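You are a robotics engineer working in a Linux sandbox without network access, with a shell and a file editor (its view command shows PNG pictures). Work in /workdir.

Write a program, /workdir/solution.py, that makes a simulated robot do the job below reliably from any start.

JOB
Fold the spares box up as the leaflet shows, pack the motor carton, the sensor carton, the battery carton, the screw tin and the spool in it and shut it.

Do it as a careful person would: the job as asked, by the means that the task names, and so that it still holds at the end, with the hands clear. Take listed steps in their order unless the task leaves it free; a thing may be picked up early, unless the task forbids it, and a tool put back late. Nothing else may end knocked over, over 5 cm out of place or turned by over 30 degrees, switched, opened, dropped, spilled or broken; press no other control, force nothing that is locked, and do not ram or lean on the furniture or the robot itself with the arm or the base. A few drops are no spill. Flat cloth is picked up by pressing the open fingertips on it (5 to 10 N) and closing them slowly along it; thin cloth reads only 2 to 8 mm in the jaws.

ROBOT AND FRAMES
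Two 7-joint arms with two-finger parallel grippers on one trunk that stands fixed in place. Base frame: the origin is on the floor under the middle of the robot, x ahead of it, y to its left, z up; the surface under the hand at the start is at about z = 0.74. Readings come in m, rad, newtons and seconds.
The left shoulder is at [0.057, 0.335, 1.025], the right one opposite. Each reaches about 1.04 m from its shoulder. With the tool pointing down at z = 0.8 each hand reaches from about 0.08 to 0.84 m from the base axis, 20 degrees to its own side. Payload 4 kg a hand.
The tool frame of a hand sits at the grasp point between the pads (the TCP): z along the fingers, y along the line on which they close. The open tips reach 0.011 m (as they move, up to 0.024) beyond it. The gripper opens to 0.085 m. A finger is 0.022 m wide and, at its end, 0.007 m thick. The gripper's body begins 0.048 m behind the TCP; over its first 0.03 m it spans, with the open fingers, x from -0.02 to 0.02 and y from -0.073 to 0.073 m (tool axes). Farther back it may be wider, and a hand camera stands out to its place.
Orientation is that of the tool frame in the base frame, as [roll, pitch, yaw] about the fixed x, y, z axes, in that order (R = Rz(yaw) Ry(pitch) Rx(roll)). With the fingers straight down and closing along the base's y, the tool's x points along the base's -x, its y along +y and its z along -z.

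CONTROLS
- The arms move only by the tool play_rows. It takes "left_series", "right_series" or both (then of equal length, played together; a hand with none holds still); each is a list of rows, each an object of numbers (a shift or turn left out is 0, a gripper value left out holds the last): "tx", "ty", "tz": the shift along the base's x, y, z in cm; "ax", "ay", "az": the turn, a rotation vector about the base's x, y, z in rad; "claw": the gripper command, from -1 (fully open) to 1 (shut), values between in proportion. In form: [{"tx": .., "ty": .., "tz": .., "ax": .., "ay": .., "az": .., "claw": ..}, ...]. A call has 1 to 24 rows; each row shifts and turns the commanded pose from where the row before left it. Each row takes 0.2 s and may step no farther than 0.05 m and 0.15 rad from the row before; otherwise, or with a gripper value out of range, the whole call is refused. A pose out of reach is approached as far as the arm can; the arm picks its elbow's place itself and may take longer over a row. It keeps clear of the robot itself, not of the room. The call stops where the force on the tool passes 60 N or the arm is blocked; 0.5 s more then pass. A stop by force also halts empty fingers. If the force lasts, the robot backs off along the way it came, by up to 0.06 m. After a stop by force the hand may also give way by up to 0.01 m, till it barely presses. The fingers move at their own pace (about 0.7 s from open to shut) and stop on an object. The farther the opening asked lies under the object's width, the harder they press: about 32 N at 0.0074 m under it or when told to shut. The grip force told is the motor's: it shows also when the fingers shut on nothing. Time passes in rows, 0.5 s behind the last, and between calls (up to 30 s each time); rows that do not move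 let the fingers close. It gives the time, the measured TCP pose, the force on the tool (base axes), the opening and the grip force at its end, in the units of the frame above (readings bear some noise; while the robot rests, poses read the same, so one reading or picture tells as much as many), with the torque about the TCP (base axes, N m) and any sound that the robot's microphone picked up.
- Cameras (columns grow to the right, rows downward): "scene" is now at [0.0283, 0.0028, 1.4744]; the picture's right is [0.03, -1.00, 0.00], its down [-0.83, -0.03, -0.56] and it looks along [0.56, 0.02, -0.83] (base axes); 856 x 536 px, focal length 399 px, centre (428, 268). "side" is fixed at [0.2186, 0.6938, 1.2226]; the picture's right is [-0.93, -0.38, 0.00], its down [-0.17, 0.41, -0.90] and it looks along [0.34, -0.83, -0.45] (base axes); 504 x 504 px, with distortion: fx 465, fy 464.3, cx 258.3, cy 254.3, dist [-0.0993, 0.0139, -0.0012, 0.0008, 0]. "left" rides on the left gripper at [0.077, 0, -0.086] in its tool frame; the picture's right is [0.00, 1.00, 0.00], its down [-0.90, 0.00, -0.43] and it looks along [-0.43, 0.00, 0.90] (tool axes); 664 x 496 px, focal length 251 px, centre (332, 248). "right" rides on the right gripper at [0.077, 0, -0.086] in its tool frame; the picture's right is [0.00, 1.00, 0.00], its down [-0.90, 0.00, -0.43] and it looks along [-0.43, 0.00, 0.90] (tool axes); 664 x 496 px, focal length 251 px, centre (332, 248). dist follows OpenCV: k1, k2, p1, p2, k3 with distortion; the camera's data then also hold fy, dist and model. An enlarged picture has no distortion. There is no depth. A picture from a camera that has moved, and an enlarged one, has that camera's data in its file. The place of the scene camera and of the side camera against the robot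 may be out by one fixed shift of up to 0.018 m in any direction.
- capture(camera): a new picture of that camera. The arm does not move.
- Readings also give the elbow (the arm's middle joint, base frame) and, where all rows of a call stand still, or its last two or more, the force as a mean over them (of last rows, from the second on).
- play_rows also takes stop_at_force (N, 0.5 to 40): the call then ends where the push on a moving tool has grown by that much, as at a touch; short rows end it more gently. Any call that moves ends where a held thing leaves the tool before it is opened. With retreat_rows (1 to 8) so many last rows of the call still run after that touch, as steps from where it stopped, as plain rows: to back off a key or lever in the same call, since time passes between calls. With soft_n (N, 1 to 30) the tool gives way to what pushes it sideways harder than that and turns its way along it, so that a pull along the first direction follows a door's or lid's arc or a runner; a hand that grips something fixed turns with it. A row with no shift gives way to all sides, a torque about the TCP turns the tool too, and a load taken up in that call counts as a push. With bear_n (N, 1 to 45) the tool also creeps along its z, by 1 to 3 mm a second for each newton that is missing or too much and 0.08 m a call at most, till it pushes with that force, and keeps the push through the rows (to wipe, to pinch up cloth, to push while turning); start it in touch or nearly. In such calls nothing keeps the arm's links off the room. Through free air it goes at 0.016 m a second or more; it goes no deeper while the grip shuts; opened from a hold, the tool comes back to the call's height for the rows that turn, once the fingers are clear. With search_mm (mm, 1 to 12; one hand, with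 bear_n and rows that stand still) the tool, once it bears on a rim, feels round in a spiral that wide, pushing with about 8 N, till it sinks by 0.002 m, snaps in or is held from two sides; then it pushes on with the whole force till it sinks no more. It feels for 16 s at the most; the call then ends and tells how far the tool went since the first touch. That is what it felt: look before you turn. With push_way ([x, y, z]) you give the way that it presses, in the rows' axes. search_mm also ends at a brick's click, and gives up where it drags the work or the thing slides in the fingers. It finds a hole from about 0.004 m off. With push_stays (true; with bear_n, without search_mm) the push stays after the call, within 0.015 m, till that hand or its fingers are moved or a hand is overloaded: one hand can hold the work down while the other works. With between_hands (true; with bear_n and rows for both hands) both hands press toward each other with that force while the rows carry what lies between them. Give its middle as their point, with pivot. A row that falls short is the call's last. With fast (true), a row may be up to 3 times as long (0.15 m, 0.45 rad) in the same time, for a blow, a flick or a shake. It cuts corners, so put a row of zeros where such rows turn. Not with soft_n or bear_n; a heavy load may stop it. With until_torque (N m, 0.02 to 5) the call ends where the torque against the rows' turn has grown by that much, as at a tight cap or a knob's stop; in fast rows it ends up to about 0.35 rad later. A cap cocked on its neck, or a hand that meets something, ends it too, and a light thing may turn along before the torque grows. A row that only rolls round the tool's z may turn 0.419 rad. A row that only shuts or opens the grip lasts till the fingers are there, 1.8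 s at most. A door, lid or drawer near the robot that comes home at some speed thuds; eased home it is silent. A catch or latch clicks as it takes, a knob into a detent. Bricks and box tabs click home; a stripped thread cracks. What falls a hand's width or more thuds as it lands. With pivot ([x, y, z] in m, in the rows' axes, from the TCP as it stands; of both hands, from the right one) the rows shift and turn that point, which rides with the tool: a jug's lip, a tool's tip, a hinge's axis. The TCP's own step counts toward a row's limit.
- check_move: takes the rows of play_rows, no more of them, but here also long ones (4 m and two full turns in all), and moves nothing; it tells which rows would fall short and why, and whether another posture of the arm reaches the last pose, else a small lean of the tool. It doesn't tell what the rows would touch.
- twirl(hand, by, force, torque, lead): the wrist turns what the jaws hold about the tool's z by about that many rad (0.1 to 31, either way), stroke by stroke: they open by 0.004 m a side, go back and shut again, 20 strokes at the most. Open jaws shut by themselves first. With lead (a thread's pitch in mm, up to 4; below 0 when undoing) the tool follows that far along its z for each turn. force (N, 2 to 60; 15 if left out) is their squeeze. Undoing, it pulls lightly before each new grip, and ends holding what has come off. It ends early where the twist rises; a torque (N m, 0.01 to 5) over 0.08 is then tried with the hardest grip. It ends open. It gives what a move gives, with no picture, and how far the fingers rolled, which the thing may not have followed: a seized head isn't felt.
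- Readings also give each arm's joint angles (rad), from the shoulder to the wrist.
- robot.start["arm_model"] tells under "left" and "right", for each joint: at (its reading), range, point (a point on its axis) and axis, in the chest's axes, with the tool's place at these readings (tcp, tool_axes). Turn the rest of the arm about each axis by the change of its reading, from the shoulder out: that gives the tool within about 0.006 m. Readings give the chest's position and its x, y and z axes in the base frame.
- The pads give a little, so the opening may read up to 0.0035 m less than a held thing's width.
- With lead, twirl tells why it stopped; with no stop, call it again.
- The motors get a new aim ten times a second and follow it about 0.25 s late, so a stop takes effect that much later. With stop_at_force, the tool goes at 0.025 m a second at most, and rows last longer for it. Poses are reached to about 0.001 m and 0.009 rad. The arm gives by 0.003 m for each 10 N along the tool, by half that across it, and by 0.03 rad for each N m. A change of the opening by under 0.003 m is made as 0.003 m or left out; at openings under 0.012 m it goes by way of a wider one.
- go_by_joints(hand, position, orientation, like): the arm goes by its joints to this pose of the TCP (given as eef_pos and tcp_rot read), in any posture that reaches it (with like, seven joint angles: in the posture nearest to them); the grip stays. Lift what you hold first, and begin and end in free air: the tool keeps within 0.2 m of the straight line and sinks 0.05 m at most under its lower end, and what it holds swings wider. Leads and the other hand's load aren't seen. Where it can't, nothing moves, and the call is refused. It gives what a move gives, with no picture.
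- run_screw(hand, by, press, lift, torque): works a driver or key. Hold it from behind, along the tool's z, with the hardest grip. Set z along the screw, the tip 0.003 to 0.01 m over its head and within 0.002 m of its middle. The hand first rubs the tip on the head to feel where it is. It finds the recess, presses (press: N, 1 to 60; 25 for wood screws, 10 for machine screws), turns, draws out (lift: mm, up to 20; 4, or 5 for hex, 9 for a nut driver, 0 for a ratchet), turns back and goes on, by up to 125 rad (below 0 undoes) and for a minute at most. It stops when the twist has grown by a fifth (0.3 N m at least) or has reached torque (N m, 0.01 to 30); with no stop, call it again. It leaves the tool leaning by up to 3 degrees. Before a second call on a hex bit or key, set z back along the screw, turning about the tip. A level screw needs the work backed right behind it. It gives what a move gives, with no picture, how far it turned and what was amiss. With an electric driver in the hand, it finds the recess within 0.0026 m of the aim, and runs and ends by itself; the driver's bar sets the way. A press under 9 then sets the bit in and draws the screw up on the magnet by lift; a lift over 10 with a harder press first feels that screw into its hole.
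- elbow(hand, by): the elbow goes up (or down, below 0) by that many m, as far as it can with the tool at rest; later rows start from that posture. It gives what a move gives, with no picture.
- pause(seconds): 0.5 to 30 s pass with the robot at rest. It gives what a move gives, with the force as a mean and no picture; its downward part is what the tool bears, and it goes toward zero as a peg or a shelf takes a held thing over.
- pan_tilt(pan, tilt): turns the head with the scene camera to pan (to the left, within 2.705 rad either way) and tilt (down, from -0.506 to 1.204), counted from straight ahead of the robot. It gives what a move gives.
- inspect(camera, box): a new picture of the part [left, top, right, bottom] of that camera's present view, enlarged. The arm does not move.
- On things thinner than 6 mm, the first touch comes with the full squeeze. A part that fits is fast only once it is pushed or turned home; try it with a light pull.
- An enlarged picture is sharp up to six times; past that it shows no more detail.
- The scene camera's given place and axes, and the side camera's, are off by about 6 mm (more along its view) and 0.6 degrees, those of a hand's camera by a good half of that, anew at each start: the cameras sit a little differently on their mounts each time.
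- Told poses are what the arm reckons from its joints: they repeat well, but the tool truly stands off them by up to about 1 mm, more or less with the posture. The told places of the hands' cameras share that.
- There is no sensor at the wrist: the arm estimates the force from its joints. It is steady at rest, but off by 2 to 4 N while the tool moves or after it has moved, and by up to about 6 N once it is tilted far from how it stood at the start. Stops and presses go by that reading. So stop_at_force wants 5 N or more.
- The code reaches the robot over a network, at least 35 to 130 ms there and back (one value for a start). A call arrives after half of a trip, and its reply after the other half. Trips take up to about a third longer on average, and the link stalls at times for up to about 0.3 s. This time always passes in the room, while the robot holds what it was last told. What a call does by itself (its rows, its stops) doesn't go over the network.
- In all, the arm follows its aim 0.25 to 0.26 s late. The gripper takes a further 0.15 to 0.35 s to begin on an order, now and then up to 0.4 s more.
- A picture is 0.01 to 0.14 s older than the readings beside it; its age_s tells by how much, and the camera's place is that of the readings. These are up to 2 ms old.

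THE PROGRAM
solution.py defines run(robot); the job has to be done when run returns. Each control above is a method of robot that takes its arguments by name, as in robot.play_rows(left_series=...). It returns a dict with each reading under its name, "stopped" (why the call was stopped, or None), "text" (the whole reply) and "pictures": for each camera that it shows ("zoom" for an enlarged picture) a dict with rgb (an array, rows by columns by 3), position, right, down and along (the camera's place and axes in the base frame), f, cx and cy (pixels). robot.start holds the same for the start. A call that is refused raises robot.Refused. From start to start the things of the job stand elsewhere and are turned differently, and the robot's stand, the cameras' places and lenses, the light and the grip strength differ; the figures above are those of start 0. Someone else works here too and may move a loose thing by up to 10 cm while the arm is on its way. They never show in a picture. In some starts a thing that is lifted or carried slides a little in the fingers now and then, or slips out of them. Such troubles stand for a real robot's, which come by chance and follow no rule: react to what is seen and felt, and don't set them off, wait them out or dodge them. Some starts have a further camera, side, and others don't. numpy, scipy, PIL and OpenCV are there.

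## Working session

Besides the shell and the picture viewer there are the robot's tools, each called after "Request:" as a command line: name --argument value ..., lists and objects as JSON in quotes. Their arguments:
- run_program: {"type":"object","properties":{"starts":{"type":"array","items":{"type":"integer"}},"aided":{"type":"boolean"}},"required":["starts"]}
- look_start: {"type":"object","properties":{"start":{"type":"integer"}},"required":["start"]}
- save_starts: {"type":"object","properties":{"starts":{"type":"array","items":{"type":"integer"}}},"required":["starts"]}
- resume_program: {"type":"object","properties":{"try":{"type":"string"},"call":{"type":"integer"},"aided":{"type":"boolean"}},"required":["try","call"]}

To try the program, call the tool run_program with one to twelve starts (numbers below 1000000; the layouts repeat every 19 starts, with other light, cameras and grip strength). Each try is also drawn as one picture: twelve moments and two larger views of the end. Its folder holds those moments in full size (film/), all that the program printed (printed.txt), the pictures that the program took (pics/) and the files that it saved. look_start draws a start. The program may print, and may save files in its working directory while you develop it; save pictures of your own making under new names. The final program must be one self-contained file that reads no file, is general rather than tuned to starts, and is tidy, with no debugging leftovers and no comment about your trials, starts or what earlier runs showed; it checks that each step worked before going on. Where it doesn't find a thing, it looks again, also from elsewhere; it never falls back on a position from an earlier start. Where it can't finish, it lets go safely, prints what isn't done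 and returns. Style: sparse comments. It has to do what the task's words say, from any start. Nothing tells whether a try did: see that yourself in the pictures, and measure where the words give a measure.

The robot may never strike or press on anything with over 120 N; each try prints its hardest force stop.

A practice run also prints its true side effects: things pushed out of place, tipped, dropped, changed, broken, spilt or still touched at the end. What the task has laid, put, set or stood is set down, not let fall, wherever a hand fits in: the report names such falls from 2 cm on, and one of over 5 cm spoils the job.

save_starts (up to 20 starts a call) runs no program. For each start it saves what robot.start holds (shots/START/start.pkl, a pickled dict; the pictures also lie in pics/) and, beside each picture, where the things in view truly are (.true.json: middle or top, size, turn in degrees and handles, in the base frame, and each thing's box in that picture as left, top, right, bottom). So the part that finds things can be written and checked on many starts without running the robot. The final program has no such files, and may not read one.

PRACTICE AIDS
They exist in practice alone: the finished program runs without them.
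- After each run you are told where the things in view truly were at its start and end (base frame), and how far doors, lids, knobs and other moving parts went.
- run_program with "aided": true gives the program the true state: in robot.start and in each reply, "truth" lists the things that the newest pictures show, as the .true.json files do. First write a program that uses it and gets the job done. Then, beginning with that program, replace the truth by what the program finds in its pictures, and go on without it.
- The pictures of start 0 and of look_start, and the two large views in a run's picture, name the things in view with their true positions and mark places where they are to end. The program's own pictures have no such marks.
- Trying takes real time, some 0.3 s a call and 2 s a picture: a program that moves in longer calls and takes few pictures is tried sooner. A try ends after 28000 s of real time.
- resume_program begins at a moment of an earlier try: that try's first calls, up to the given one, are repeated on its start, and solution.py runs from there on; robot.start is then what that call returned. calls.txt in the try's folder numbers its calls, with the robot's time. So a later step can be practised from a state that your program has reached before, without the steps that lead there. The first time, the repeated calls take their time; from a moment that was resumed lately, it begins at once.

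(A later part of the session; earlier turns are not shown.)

View /workdir/pics/m.png

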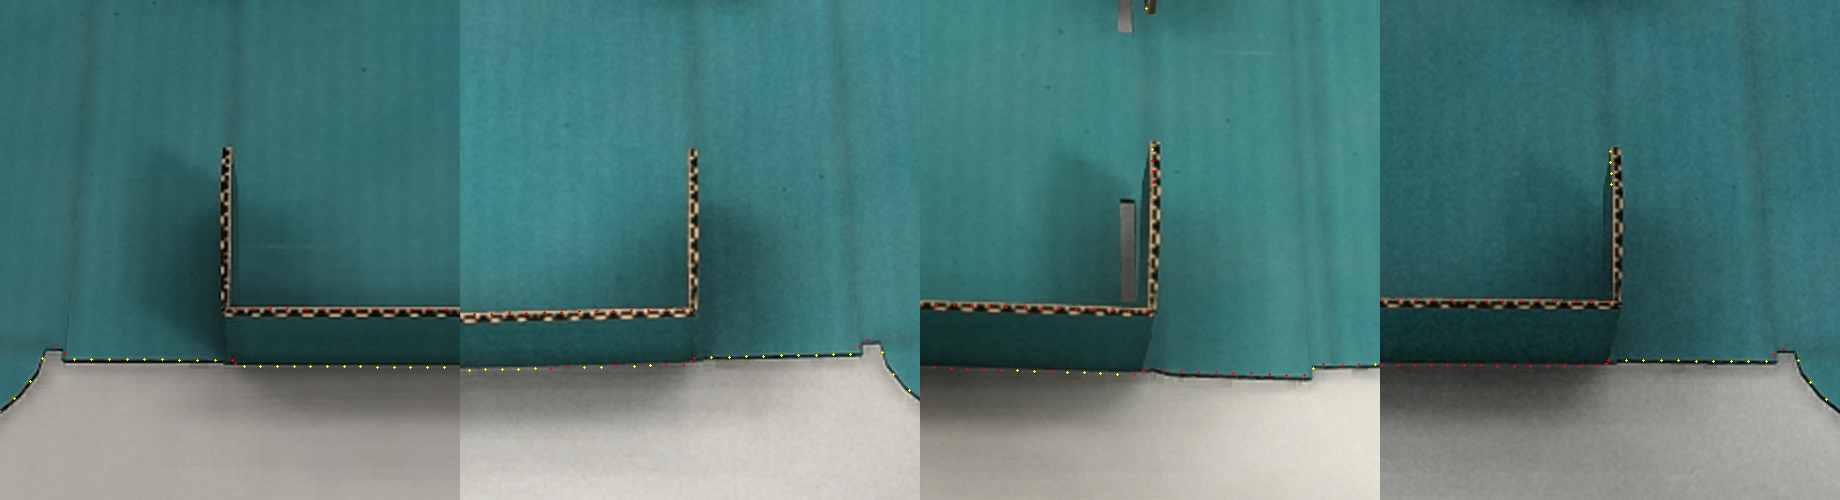

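```bash
cd /workdir && ls && wc -l src/*.py
```

```text
__pycache__
build.py
dev
geo.py
ov.py
pics
runs
shots
solution.py
src
start0
  156 src/a_model.py
  224 src/b_track.py
  157 src/c_things.py
  188 src/d_arms.py
  284 src/e_cell.py
  377 src/f_job.py
   20 src/g_run.py
 1406 total
```

```bash
cd /workdir && cat src/a_model.py src/b_track.py
```

```text
"""Fold the spares box, pack the five spares in it and shut it.

Lengths are in mm and angles in degrees. The world frame is the base frame, moved up to the table top.
The box frame lies in the middle of the box's floor: x toward the robot, y toward the lid.
Hand F works on the front wall's side of the box, hand L on the lid's side.
"""
import re
from collections import namedtuple
from functools import partial

import cv2
import numpy as np
from scipy.spatial import cKDTree
from scipy.spatial.transform import Rotation

X, Y, Z = np.eye(3)
TABLE = 740 * Z
SIGNS = {'+': 1, '-': -1}


class Failed(Exception):
    pass


def sin(a):
    return np.sin(np.radians(a))


def cos(a):
    return np.cos(np.radians(a))


def norm(v):
    return np.linalg.norm(v, axis=-1)


def unit(v):
    v = np.asarray(v, float)
    return v / (norm(v)[..., None] + 1e-12)


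def turn(v):
    return Rotation.from_rotvec(np.asarray(v, float), degrees=True).as_matrix()


def wrap(a, period=360):
    return (a + period / 2) % period - period / 2


def grid(xs, ys, zs):
    return np.stack(np.meshgrid(xs, ys, zs, indexing='ij'), -1).astype(float)


# ---------------------------------------------------------------- the blank

CARD = 1.5
SIDE, END, WALL = 91.5, 76.7, 48.0
EAR, TOP, INNER = 73.2, 6.6, 45.0
LID, LID_SIDE, FLAP, WING = 143.0, 87.1, 39.3, 40.0
LID_END = END + WALL + LID


class Panel:
    """A convex panel in the flat blank. A corner (x, y, 1) begins a cut edge, (x, y, 0) a crease."""

    def __init__(self, name, parent, hinge, outward, corners):
        self.name, self.parent = name, parent
        self.hinge, self.outward = np.array([*hinge, CARD]), outward
        self.axis = np.cross(outward, Z)
        corners = np.array(corners, float)
        self.outline = corners[:, :2]
        ends = np.roll(self.outline, -1, 0)
        normals = unit((ends - self.outline) @ [[0, -1], [1, 0]])
        self.normals = normals * np.sign(((self.outline - self.outline.mean(0)) * normals).sum(1))[:, None]
        self.limits = (self.outline * self.normals).sum(1)
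        rim = []
        for a, b, n, cut in zip(self.outline, ends, self.normals, corners[:, 2]):
            count = int(norm(b - a) / 5)
            rim += [[*(a + (b - a) * (i + .5) / count), CARD, *n, 0, cut] for i in range(count)]
        self.rim = np.array(rim)
        inside = grid(np.arange(-140, 140, 10), np.arange(-180, 310, 10), CARD).reshape(-1, 3)
        self.points = np.r_[self.rim[:, :3], inside[self.outside(inside) < 0]]

    def outside(self, flat):
        return (flat[..., :2] @ self.normals.T - self.limits).max(-1)


def make_panels():
    def band(name, parent, y0, y1, x0, x1, sides=1, last=0):
        corners = [(x0, y0, sides), (x1, y1, last), (-x1, y1, sides), (-x0, y0, 0)]
        return Panel(name, parent, (0, y0), np.sign(y1) * Y, corners)

    top = -END - WALL
    panels = [band('floor', None, -END, END, SIDE, SIDE, sides=0),
              band('front', 'floor', -END, top, 92.3, 92.3),
              band('top', 'front', top, top - TOP, 88.4, 88.4),
              band('inner', 'top', top - TOP, top - TOP - INNER, 88.4, 85.9, last=1),
              band('back', 'floor', END, END + WALL, 91.5, 91.5),
              band('lid', 'back', END + WALL, LID_END, LID_SIDE, LID_SIDE, sides=0),
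              band('flap', 'lid', LID_END, LID_END + FLAP, 82, 70, last=1)]
    for s, g in SIGNS.items():
        def sided(name, parent, hinge, outward, corners):
            panels.append(Panel(name + s, parent, (g * hinge[0], hinge[1]), outward,
                                [(g * x, y, cut) for x, y, cut in corners]))
        sided('side', 'floor', (SIDE, 0), g * X,
              [(SIDE, -EAR, 0), (SIDE + WALL, -EAR, 1), (SIDE + WALL, EAR, 0), (SIDE, EAR, 0)])
        for name, v, end in (('front ear', -1, 132.2), ('back ear', 1, 128.8)):
            sided(name, 'side' + s, (0, v * EAR), v * Y,
                  [(94.3, v * EAR, 1), (94.3, v * end, 1), (127, v * end, 1), (137.5, v * (end - 20), 1),
                   (137.5, v * EAR, 0)])
        sided('wing', 'lid', (LID_SIDE, 0), g * X,
              [(LID_SIDE, 131, 1), (95, 132.5, 1), (102, 137, 1), (110, 145.5, 1), (118.5, 159, 1), (127, 174, 1),
               (127, 245.5, 1), (LID_SIDE, 260.5, 0)])
        sided('tab', 'inner', (0, 0), -Y, [(32.5, -175, 0), (33.5, -179.2, 1), (66.5, -179.2, 0), (67.5, -175, 0)])
    return {p.name: p for p in panels}


PANELS = make_panels()
CREASES = [n for n in PANELS if n != 'floor' and not n.startswith('tab')]
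CAMERAS = ('scene', 'left', 'right')
POSE = ('x', 'y', 'yaw')


def box_frame(state):
    axes = turn(Z * state['yaw'])
    if axes[0, 0] > 0:
        axes = axes * [-1, 1, 1]
    return axes, np.array([state['x'], state['y'], 0.])


def panel_frames(state):
    frames = {}
    for name, p in PANELS.items():
        if p.parent is None:
            frames[name] = box_frame(state)
        else:
            axes, origin = frames[p.parent]
            fold = turn(p.axis * state.get(name, 0))
            frames[name] = axes @ fold, origin + axes @ (p.hinge - fold @ p.hinge)
    return frames


def in_box(state, points):
    axes, origin = box_frame(state)
    return (points - origin) @ axes


def blank_distance(state, points):
    flat = in_box(state, points)
    return np.min([p.outside(flat) for p in PANELS.values()], 0)


def card_points(state):
    return np.concatenate([origin + PANELS[n].points @ axes.T for n, (axes, origin) in panel_frames(state).items()])


# ---------------------------------------------------------------- seeing the box

class View:
    """A picture. 'links' are capsules around the arms, which hide what lies behind them."""

    def __init__(self, camera, picture, links=()):
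        self.camera, self.links, self.mounts = camera, links, [camera]
        self.rgb = np.asarray(picture['rgb'], np.float32)
        self.told_place = np.array(picture['position']) * 1000 - TABLE
        self.told_axes = np.array([picture['right'], picture['down'], picture['along']]).T
        self.f, self.centre = picture['f'], np.array([picture['cx'], picture['cy']]) - .5
        self.size = np.array(self.rgb.shape[1::-1])
        soft = cv2.GaussianBlur(self.rgb, (0, 0), .7)
        self.level = np.minimum(soft[..., 1], soft[..., 2])
        self.teal = self.level - soft[..., 0] - np.maximum(0, abs(soft[..., 1] - soft[..., 2]) - .2 * self.level)
        self.mount({})

    def mount(self, state):
        error = np.array([sum(state.get((m, i), 0.) for m in self.mounts) for i in range(6)])
        self.place = self.told_place + self.told_axes @ error[:3]
        self.axes = self.told_axes @ turn(error[3:])
        return self

    def project(self, points):
        q = (np.asarray(points, float) - self.place) @ self.axes
        return self.centre + self.f * q[..., :2] / np.maximum(q[..., 2:], 1)

    def rays(self, pixels):
        q = (np.asarray(pixels, float) - self.centre) / self.f
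        return unit(np.concatenate([q, np.ones_like(q[..., :1])], -1) @ self.axes.T)

    def ground(self, pixels, height=0):
        rays = self.rays(pixels)
        return self.place + rays * ((height - self.place[2]) / rays[..., 2:])

    def read(self, image, pixels):
        return cv2.remap(image, np.asarray(pixels, np.float32), None, cv2.INTER_LINEAR)

    def shows(self, points):
        shape, points = np.shape(points)[:-1], np.reshape(points, (-1, 3))
        pixels = self.project(points)
        seen = ((pixels > 3) & (pixels < self.size - 4)).all(-1)
        rays, depth = unit(points - self.place), norm(points - self.place)
        for a, b, radius in self.links:
            for ball in np.linspace(a, b, int(norm(b - a) / radius * 1.5) + 2) - self.place:
                along = np.clip(rays @ ball, 0, depth)
                seen &= ball @ ball - 2 * along * (rays @ ball) + along ** 2 > radius ** 2
        return seen.reshape(shape)


class Edges:
    """The borders of teal faces that a view should show, if the box is in the given state."""

    def __init__(self, view, state, names=PANELS):
        self.view = view.mount(state)
        frames = panel_frames(state)
        face = {n: CARD * np.sign((view.place - o) @ a[:, 2] - CARD) for n, (a, o) in frames.items()}
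        self.names = list(names)
        self.owner = np.concatenate([[i] * len(PANELS[n].rim) for i, n in enumerate(self.names)])
        rim = np.concatenate([PANELS[n].rim for n in self.names])
        lift = np.array([face[n] for n in self.names])[self.owner, None] * Z
        self.flat = rim[:, :3] + lift
        points = self.place(frames, self.flat)
        self.pixels = view.project(points)
        along = view.project(self.place(frames, self.flat + np.cross(Z, rim[:, 3:6]))) - self.pixels
        across = unit(along @ [[0, -1], [1, 0]])
        inward = view.project(self.place(frames, self.flat - 10 * rim[:, 3:6])) - self.pixels
        breadth = (inward * across).sum(1)
        self.normals = -across * np.sign(breadth)[:, None]
        cut = ((view.project(self.place(frames, self.flat - 2 * lift)) - self.pixels) * self.normals).sum(1)

        def first_face(pixels):
            rays, nearest = view.rays(pixels), np.full(len(pixels), np.inf)
            for n, (axes, origin) in frames.items():
                eye, way = (view.place - origin) @ axes, rays @ axes
                t = (CARD + face[n] - eye[2]) / (way[:, 2] + 1e-12)
                hit = (t > 0) & (PANELS[n].outside(eye + t[:, None] * way) < .4)
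                nearest = np.where(hit, np.minimum(nearest, t), nearest)
            return nearest

        depth = norm(points - view.place)
        visible = (first_face(self.pixels) > depth - 1.5) & (abs(breadth) > 1.5) & view.shows(points)
        bare = np.isinf(first_face(self.pixels + 1.2 * self.normals))
        bare &= np.isinf(first_face(self.pixels + 3 * self.normals))
        keep = visible & (bare | ((rim[:, 6] > 0) & (cut > 1.2)))
        self.weight = np.where(rim[keep, 6] > 0, 1, .4)
        self.owner, self.flat = self.owner[keep], self.flat[keep]
        self.pixels, self.normals = self.pixels[keep], self.normals[keep]

    def place(self, frames, flat):
        axes, origins = (np.array([frames[n][i] for n in self.names])[self.owner] for i in (0, 1))
        return np.einsum('nij,nj->ni', axes, flat) + origins

    def search(self, span):
        """How far out, in pixels, the teal really ends at each border point, and whether it does."""
        if not len(self.pixels):
            return np.zeros(0), np.zeros(0, bool)
        steps = np.arange(-span - 2, span + 2.1, .5)
        line = self.pixels[:, None] + steps[:, None] * self.normals[:, None]
        sideways = (self.normals @ [[0, -1], [1, 0]])[:, None]
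        teal = np.mean([self.view.read(self.view.teal, line + k * sideways) for k in (-1.2, 0, 1.2)], 0)
        inside, level = teal[:, :-8], self.view.read(self.view.level, line)[:, :-8]
        drop = (inside - teal[:, 8:]) / np.maximum(inside, 12)
        valid = (inside > .22 * level + 4) & (drop > .35)
        slope = (teal[:, 2:-6] - teal[:, 6:-2]) / np.maximum(inside, teal.max(1, keepdims=True) / 2 + 6)
        steps, rows = steps[4:-4], np.arange(len(teal))
        peak = np.zeros_like(valid)
        peak[:, 1:-1] = (slope[:, 1:-1] >= slope[:, :-2]) & (slope[:, 1:-1] > slope[:, 2:])
        best = np.argmax((valid & peak) * np.minimum(slope, .5) * np.exp(-(steps / span) ** 2), 1)
        found = (valid & peak)[rows, best]
        best = np.clip(best, 1, len(steps) - 2)
        a, b, c = (slope[rows, best + k] for k in (-1, 0, 1))
        return steps[best] + .25 * np.clip((a - c) / np.minimum(a - 2 * b + c, -1e-6), -1, 1), found

    def support(self, span=3):
        offset, found = self.search(span)
        return self.weight * found * np.exp(-(offset / span * 1.3) ** 2)


def fit(views, state, spread, spans=(9, 6, 4, 3, 2), names=PANELS):
    """Moves the entries of the state that are named in 'spread' till the box's borders match the views."""
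    keys, sigma = list(spread), np.array(list(spread.values()), float)
    value = np.array([state.get(k, 0.) for k in keys])
    start = value * [isinstance(k, str) for k in keys]

    def full(v):
        return {**state, **dict(zip(keys, v))}

    for span in spans:
        edges = [Edges(view, full(value), names) for view in views]
        offset, found = (np.concatenate(part) for part in zip(*(e.search(span) for e in edges)))
        weight = found * np.concatenate([e.weight for e in edges])

        def error(v):
            s = full(v)
            frames = panel_frames(s)
            return np.concatenate([((e.view.mount(s).project(e.place(frames, e.flat)) - e.pixels) * e.normals).sum(1)
                                   for e in edges]) - offset

        base = error(value)
        slopes = np.array([(error(value + .01 * step) - base) * 100 for step in np.eye(len(keys))]).T
        change = np.zeros(len(keys))
        for scale in np.geomspace(span, span / 5, 6):
            w = .3 * weight / (1 + ((base + slopes @ change) / scale) ** 2) ** 2
            change = np.linalg.solve((slopes.T * w) @ slopes + np.diag(sigma ** -2),
                                     (start - value) / sigma ** 2 - slopes.T @ (w * base))
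        value = value + change
    return full(value)


def agreement(views, state, names=PANELS):
    support = np.concatenate([Edges(view, state, names).support() for view in views])
    return support.sum() / (len(support) + 5)


def with_children(names):
    names = list(names)
    for n, p in PANELS.items():
        if p.parent in names and n not in names:
            names.append(n)
    return names


def scan(views, state, options):
    """The likeliest of several changes to the state."""
    names = PANELS if set(options[0]) & set(POSE) else with_children(options[0])

    def score(option):
        edges = [Edges(view, {**state, **option}, names) for view in views]
        return sum((e.support(4) - .3 * e.weight).sum() for e in edges)

    return {**state, **max(options, key=score)}


GRID_STEP = 2.5
GRID = grid(np.arange(120, 950, GRID_STEP), np.arange(-620, 620, GRID_STEP), 0)[:, :, 0]


def silhouette(view, shapes):
    """The cells of GRID that convex shapes cover or hide in the view."""
    mask = np.zeros(GRID.shape[:2], np.uint8)
    for corners in shapes:
        cells = (view.ground(view.project(corners)) - GRID[0, 0])[:, 1::-1] / GRID_STEP
        cv2.fillConvexPoly(mask, cv2.convexHull(np.rint(cells).astype(np.int32)), 1)
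    return mask > 0


def box_shapes(state):
    return [origin + PANELS[n].outline @ axes[:, :2].T for n, (axes, origin) in panel_frames(state).items()]


def find_box(view, state, yaws):
    pixels = view.project(GRID)
    teal = view.read(view.teal, pixels) > .22 * view.read(view.level, pixels) + 4
    contours = cv2.findContours(teal.astype(np.uint8), cv2.RETR_EXTERNAL, cv2.CHAIN_APPROX_SIMPLE)[0]
    outline = max(contours, key=cv2.contourArea, default=None)
    if outline is None or cv2.contourArea(outline) * GRID_STEP ** 2 < 20000:
        raise Failed('the box is not in view')
    teal = cv2.drawContours(np.zeros(teal.shape, np.uint8), [outline], 0, 1, -1) > 0
    middle, options = GRID[teal].mean(0), []
    for yaw in yaws:
        option = {**state, 'x': middle[0], 'y': middle[1], 'yaw': yaw}
        for _ in range(3):
            model = silhouette(view, box_shapes(option))
            option['x'], option['y'], _ = [option['x'], option['y'], 0] + middle - GRID[model].mean(0)
        options.append(((model ^ teal).sum(), option))
    return min(options, key=lambda o: o[0])[1]


def calibrate(scene, hand_views, state):
    """The flat blank, seen from several sides, tells its own place and how each camera sits on its mount."""
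    def mount(name, shift, angle):
        return {(name, i): angle if i > 2 else shift for i in range(6)}

    pose = dict.fromkeys(POSE, 30)
    state = fit(hand_views, state, pose, (22, 14, 9))
    state = fit([scene], state, mount('scene', 12, .45), (36, 24, 14, 9))
    spread = {**pose, **mount('scene', 12, .45), **mount('left', 3, .25), **mount('right', 3, .25)}
    for number, view in enumerate(hand_views):
        view.mounts = [view.camera, number]
        spread.update(mount(number, .6, .08))
    return fit([scene, *hand_views], state, spread, (12, 9, 6, 4, 3, 2))
```

```bash
cd /workdir && cat src/c_things.py src/d_arms.py
```

```text
# ---------------------------------------------------------------- seeing the spares and the table

def ramp(value, low, high):
    return np.clip((value - low) / (high - low), 0, 1)


def tint(high, low):
    """Tells where in a picture, given in log units, the channels 'high' all exceed the channels 'low'."""
    def colour(logs):
        strength = np.min([logs[..., a] - logs[..., b] for a, b in zip(high, low)], 0)
        return ramp(strength / np.maximum(cv2.dilate(strength, np.ones((9, 9))), .3), .2, .55)
    return colour


def plain(logs):
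    light = logs.mean(-1)
    white = np.median(logs[light >= np.percentile(light, 92)], 0)
    return 1 - ramp(np.ptp(logs - white, axis=-1), .2, .45)


def silver(logs):
    return plain(logs) * ramp(logs.mean(-1), 4.4, 4.8)


def red(logs):
    return ramp(logs[..., 0] - logs[..., 1:].max(-1), .3, .8)


def black(logs):
    return ramp(logs[..., 1:].max(-1) - logs[..., 0], -.7, -.25) * ramp(-logs.max(-1), -5, -4.65)


def edge_map(logs):
    """Crests of the gradient, as complex numbers of twice their angle: both sides of an edge count alike."""
    rows, columns = np.gradient(cv2.GaussianBlur(logs, (0, 0), .6), axis=(0, 1))
    power = (rows ** 2 + columns ** 2).sum(-1)
    return ((rows + 1j * columns) ** 2).sum(-1) / (cv2.dilate(power, np.ones((3, 3))) + .03 ** 2)


Match = namedtuple('Match', 'score place yaw lie')


class Lie:
    """A way in which a spare can lie: its size, an outline on its top, and the colours at distances out from that."""

    def __init__(self, size, outline, colours):
        self.length, self.width, self.height = size
        self.round = self.length == self.width
        if self.round:
            self.normals = np.array([[cos(a), sin(a), 0] for a in range(0, 360, 6)])
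            self.edge = self.normals * outline[0] / 2
        else:
            half = np.array([*outline, 0]) / 2
            sides = [(g * n, t * (t @ half - 2)) for n, t in ((X, Y), (Y, X)) for g in (1, -1)]
            self.edge = np.concatenate([n * half + np.linspace(-t, t, 15) for n, t in sides])
            self.normals = np.repeat([n for n, _ in sides], 15, 0)
        self.colours = colours

    def match(self, view, middle, span):
        steps = np.arange(-span - 40, span + 41)
        points = grid(steps, steps, 0)[:, :, 0] + middle + self.height * Z
        logs = np.log(view.read(view.rgb, view.project(points)) + 15)
        edges = edge_map(logs)
        rings = [(offset, colour(logs)) for offset, colour in self.colours.items()]
        if min(image.sum() for _, image in rings) < len(self.edge):
            return Match(0, middle, 0, self)

        def score(yaw, mean):
            edge, normals = ((p @ turn(Z * yaw).T)[:, :2] for p in (self.edge, self.normals))
            double = (normals @ [1, 1j]) ** 2
            total = mean(edges.real, edge, double.real) + mean(edges.imag, edge, double.imag)
            for offset, image in rings:
                total *= mean(image, edge + offset * normals, abs(double))
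            return total

        def everywhere(image, offsets, weights):
            kernel = np.zeros((81, 81), np.float32)
            np.add.at(kernel, tuple(np.rint(offsets + 40).astype(int).T), weights / len(offsets))
            return cv2.filter2D(image, -1, kernel)[40:-40, 40:-40]

        def nearby(image, offsets, weights):
            return view.read(image, (spots[:, None] + offsets + 40)[..., ::-1]) @ weights / len(offsets)

        scores = np.array([score(yaw, everywhere) for yaw in range(0, 1 if self.round else 180, 6)])
        k, i, j = np.unravel_index(scores.argmax(), scores.shape)
        spots = grid(i + np.arange(-1.5, 1.6, .25), j + np.arange(-1.5, 1.6, .25), 0).reshape(-1, 3)[:, :2]
        yaws = [0] if self.round else 6 * k + np.arange(-5, 5.1, .5)
        scores = np.array([score(yaw, nearby) for yaw in yaws])
        weights = np.maximum(scores - .95 * scores.max(), 0) + 1e-12
        place = middle + [*np.average(spots, 0, weights.sum(0)) - span, 0]
        return Match(scores.max(), place, np.average(yaws, 0, weights.sum(1)), self)


class Spare:
    """A spare lies label up, unless it has fallen. 'slot' is its place on the box's floor."""

    def __init__(self, name, size, colour, label, slot, label_colours=None):
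        self.name, self.slot = name, np.array([*slot, 2 * CARD])
        length, width, height = size
        self.lies = [Lie(size, label, label_colours or {1.3: colour}),
                     Lie(size, (length - .5, width - .5), {-1.3: colour})]
        if length != width:
            self.lies.append(Lie((length, height, width), (length, height), {-1.8: colour}))
        self.place, self.yaw, self.lie, self.fallen = None, 0, self.lies[0], False

    def match(self, view, middle, span):
        """The best match within 'span' of 'middle'."""
        return max((lie.match(view, middle, span) for lie in self.lies[:2 + self.fallen]), key=lambda m: m.score)

    def points(self):
        lie, steps = self.lie, np.linspace(-.5, .5, 9)
        foot = lie.normals[::3] * lie.width / 2 if lie.round else grid(steps * lie.length, steps[::2] * lie.width, 0)
        foot = self.place + foot.reshape(-1, 3) @ turn(Z * self.yaw).T
        return np.r_[foot, foot + lie.height * Z]


def make_spares():
    return [Spare('motor carton', (62, 28, 20), tint((0, 1), (2, 2)), (56.5, 23), (38, -27)),
            Spare('sensor carton', (52, 30, 18), tint((0, 2), (1, 1)), (47, 25), (-50, 29)),
            Spare('battery carton', (56, 34, 17), tint((1, 2), (0, 1)), (51, 29), (-42, -24)),
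            Spare('screw tin', (38, 38, 17), silver, (32.5, 32.5), (57, 28), {-1.8: silver}),
            Spare('spool', (42, 42, 18), black, (31.5, 31.5), (7, 33), {-1.8: red, 2.2: black})]


def morph(mask, operation, rows, columns):
    return cv2.morphologyEx(mask.astype(np.uint8), operation, np.ones((rows, columns))) > 0


def free_distance(taken):
    return cv2.distanceTransform((~taken).astype(np.uint8), cv2.DIST_L2, 5) * GRID_STEP


class Table:
    """The table's front edge, the joints between its tops, and what stands on it apart from the known shapes."""

    def __init__(self, view, shapes):
        logs = np.log(view.read(view.rgb, view.project(GRID)) + 15)
        light = cv2.GaussianBlur(logs.mean(-1), (0, 0), .8)
        hue = cv2.GaussianBlur(logs - logs.mean(-1, keepdims=True), (0, 0), 1)
        middle = abs(GRID[0, :, 1]) < 350
        self.edge = GRID[2 + np.argmax(np.median((light[4:124] - light[:120])[:, middle], 1)), 0, 0]
        known = morph(silhouette(view, shapes), cv2.MORPH_DILATE, 9, 9)
        self.top = (GRID[..., 0] > self.edge + 10) & view.shows(GRID)
        bare = middle & (GRID[..., 0] < 800) & self.top & ~known
        marked = (norm(hue - np.median(hue[bare], 0)) > .2) | (light < np.median(light[bare]) - .7)
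        marked |= cv2.morphologyEx(light, cv2.MORPH_GRADIENT, np.ones((3, 3))) > .12
        marked &= self.top & ~known
        thin = marked & ~morph(marked, cv2.MORPH_OPEN, 1, 9)
        seam = thin.sum(0) > .5 * (self.top & ~known).sum(0) + 10
        self.seams = GRID[0, seam, 1]
        marked &= ~morph(seam[None], cv2.MORPH_DILATE, 1, 7)
        _, labels, stats, _ = cv2.connectedComponentsWithStats(marked.astype(np.uint8))
        self.taken = morph(marked & (stats[labels, 4] > 40), cv2.MORPH_CLOSE, 15, 15)
        border = GRID[self.taken & ~morph(self.taken, cv2.MORPH_ERODE, 3, 3)][::2]
        self.points = np.concatenate([border + Z * z for z in range(10, 111, 20)])


# ---------------------------------------------------------------- the arms

OPEN = 85.2
WRIST = 309.5
Pose = namedtuple('Pose', 'place axes width')


def reach(width):
    """How far the fingertips stand beyond the TCP."""
    return np.sqrt(57.15 ** 2 - (width / 2 - 4.9) ** 2) - 32.04 - .9 * (1 - width / OPEN)


def lean(way, angle):
    """The direction of the fingers when the hand's body leans that way."""
    return -Z * cos(angle) - unit(way) * sin(angle)


def tilt(z):
    axis = np.cross(-Z, z)
    return turn(unit(axis) * np.degrees(np.arctan2(norm(axis), -z[2])))


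def difference(start, end):
    return end.place - start.place, Rotation.from_matrix(end.axes @ start.axes.T).as_rotvec(degrees=True)


def clearance(poses, obstacles):
    """The least gap between the gripper, taken as a few balls, and a tree of points."""
    gaps = []
    for place, axes, width in poses:
        end = reach(width)
        balls = [(0, 0, -70, 42), (0, 0, -130, 55), (0, 0, -200, 55), (70, 0, -90, 32)]
        for g in (1, -1):
            balls += [(5, g * (width / 2 + 6), end - 7, 7), (-5, g * (width / 2 + 6), end - 7, 7),
                      (0, g * (width / 2 + 6), end - 24, 11), (0, g * (width / 2 + 9), end - 46, 14),
                      (0, g * (width / 4 + 32), -45, 20)]
        balls = np.array(balls)
        gaps.append((obstacles.query(place + balls[:, :3] @ axes.T)[0] - balls[:, 3]).min())
    return min(gaps)


class Hand:
    """A hand's swing tells where its camera stands: 0 toward the robot, 90 inward, 180 away, 270 outward."""

    def __init__(self, arms, name, side):
        self.arms, self.name, self.side = arms, name, side
        self.shoulder = np.array([60, 335 * side, 285.])
        self.aim = self.measured()

    def reading(self, key):
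        return np.array(self.arms.reply[f'{self.name}_{key}'], float)

    def measured(self):
        return Pose(self.reading('eef_pos') * 1000 - TABLE,
                    Rotation.from_euler('xyz', self.reading('tcp_rot')).as_matrix(), self.reading('width') * 1000)

    def settle(self):
        self.aim = self.measured()._replace(width=self.aim.width)

    def tips(self):
        place, axes, width = self.measured()
        return place + axes[:, 2] * reach(width)

    def holds(self):
        return self.reading('finger_force') > 5

    def links(self):
        place, axes, width = self.measured()
        elbow, wrist = self.reading('elbow') * 1000 - TABLE, place - WRIST * axes[:, 2]
        return [(self.shoulder, elbow, 70), (elbow, wrist, 60), (wrist, place - 90 * axes[:, 2], 58),
                (place + axes @ [0, 0, -105], place + axes @ [70, 0, -95], 36),
                *((place + axes @ [0, g * (width / 4 + 30), -55], place + axes @ [0, g * (width / 2 + 5), 12], 19)
                  for g in (1, -1))]

    def heading(self, swing):
        return np.array([-cos(swing), -self.side * sin(swing), 0])

    def pose(self, tips, z, swing, width, finger=None):
        """'tips' lies midway between the fingertips, or at the pad's end of the finger on the given side."""
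        x = tilt(z) @ self.heading(swing)
        y = np.cross(z, x)
        place = tips - reach(width) * z
        if finger is not None:
            place = place - y * np.sign(y @ finger) * width / 2
        return Pose(place, np.c_[x, y, z], width)

    def reaches(self, pose):
        return 275 < norm(pose.place - WRIST * pose.axes[:, 2] - self.shoulder) < 715

    def swing_toward(self, way):
        return (np.degrees(np.arctan2(-self.side * way[1], -way[0])) + 35) % 360 - 35

    def swing(self, pose):
        return self.swing_toward(tilt(pose.axes[:, 2]).T @ pose.axes[:, 0])

    def route(self, goal, height):
        ends = []
        for pose in (self.aim, goal):
            tips = pose.place + reach(pose.width) * pose.axes[:, 2]
            ends.append(np.r_[tips[:2], max(tips[2], height), pose.axes[:, 2], self.swing(pose)])
        steps = np.linspace(*ends, int(max(abs(ends[1][6] - ends[0][6]) / 8, norm(ends[1][:3] - ends[0][:3]) / 46)) + 2)
        widths = [self.aim.width] + [goal.width] * (len(steps) - 1)
        return [self.pose(v[:3], unit(v[3:6]), v[6], w) for v, w in zip(steps, widths)] + [goal]

    def course(self, poses, step):
        """One pose for each row."""
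        course = [self.aim]
        for pose in poses:
            shift, twist = difference(course[-1], pose)
            count = int(max(norm(shift) / step, norm(twist) / min(8.4, step / 1.57))) + 1
            course += [Pose(pose.place - shift * k, turn(-twist * k) @ pose.axes, pose.width)
                       for k in np.arange(count)[::-1] / count]
        return course[1:]

    def rows(self, course):
        rows = []
        for pose in course:
            shift, twist = difference(self.aim, pose)
            values = *shift / 10, *np.radians(twist), np.clip(1 - 2 * pose.width / OPEN, -1, 1)
            rows.append(dict(zip(('tx', 'ty', 'tz', 'ax', 'ay', 'az', 'claw'), map(float, values))))
            self.aim = pose
        return rows

    def go(self, poses, step=40, **options):
        return self.arms.move({self: poses}, step, **options)

    def shifted(self, shift):
        return self.aim._replace(place=self.aim.place + shift)

    def set_width(self, width):
        self.go([self.aim._replace(width=width)])

    def touch(self, depth, force=6):
        if not self.go([self.shifted(-(depth + 8) * Z)], stop_at_force=force)['stopped']:
            raise Failed('nothing was felt under the hand')
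        return self.aim.place[2]

    def bear(self, force, shift=0):
        self.go([self.shifted(shift * k) for k in (0, 0, 0, 0, 1, 1, 1)],
                bear_n=force, push_stays=True, push_way=[0, 0, -1])

    def rise(self, height):
        self.settle()
        self.go([self.shifted(height * Z)])
        self.settle()


class Arms:
    def __init__(self, robot):
        self.robot, self.reply, self.clicks, self.grasp = robot, robot.start, 0, None
        self.hands = Hand(self, 'left', 1), Hand(self, 'right', -1)

    def note(self, reply):
        self.reply = reply
        self.clicks += sum(line.count('click') for line in reply['text'].split('\n') if line.startswith('heard'))
        return reply

    def move(self, ways, step=40, **options):
        courses = {hand: hand.course(poses, step) for hand, poses in ways.items()}
        count = max(map(len, courses.values()))
        for course in courses.values():
            course += course[-1:] * (count - len(course))
        for first in range(0, count, 24):
            reply = self.note(self.robot.play_rows(**options, **{
                hand.name + '_series': hand.rows(course[first:first + 24]) for hand, course in courses.items()}))
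            short = re.search('.*short by.*', reply['text'])
            if short or reply['stopped']:
                break
        if short or reply['stopped'] or 'bear_n' in options:
            for hand in courses:
                hand.settle()
        if short:
            raise Failed(short[0])
        slid = re.search(r'row (\d+).*left the tool', reply['stopped'] or '')
        if slid and not self.grasp:
            done = min(first + int(slid[1]), count - 1)
            return self.move({hand: course[done:] for hand, course in courses.items()}, step * 1.01, **options)
        if reply['stopped'] and (slid or 'stop_at_force' not in options):
            raise Failed(reply['stopped'])
        return reply

    def wait(self, seconds):
        self.note(self.robot.pause(seconds=seconds))

    def links(self):
        return [link for hand in self.hands for link in hand.links()]
```

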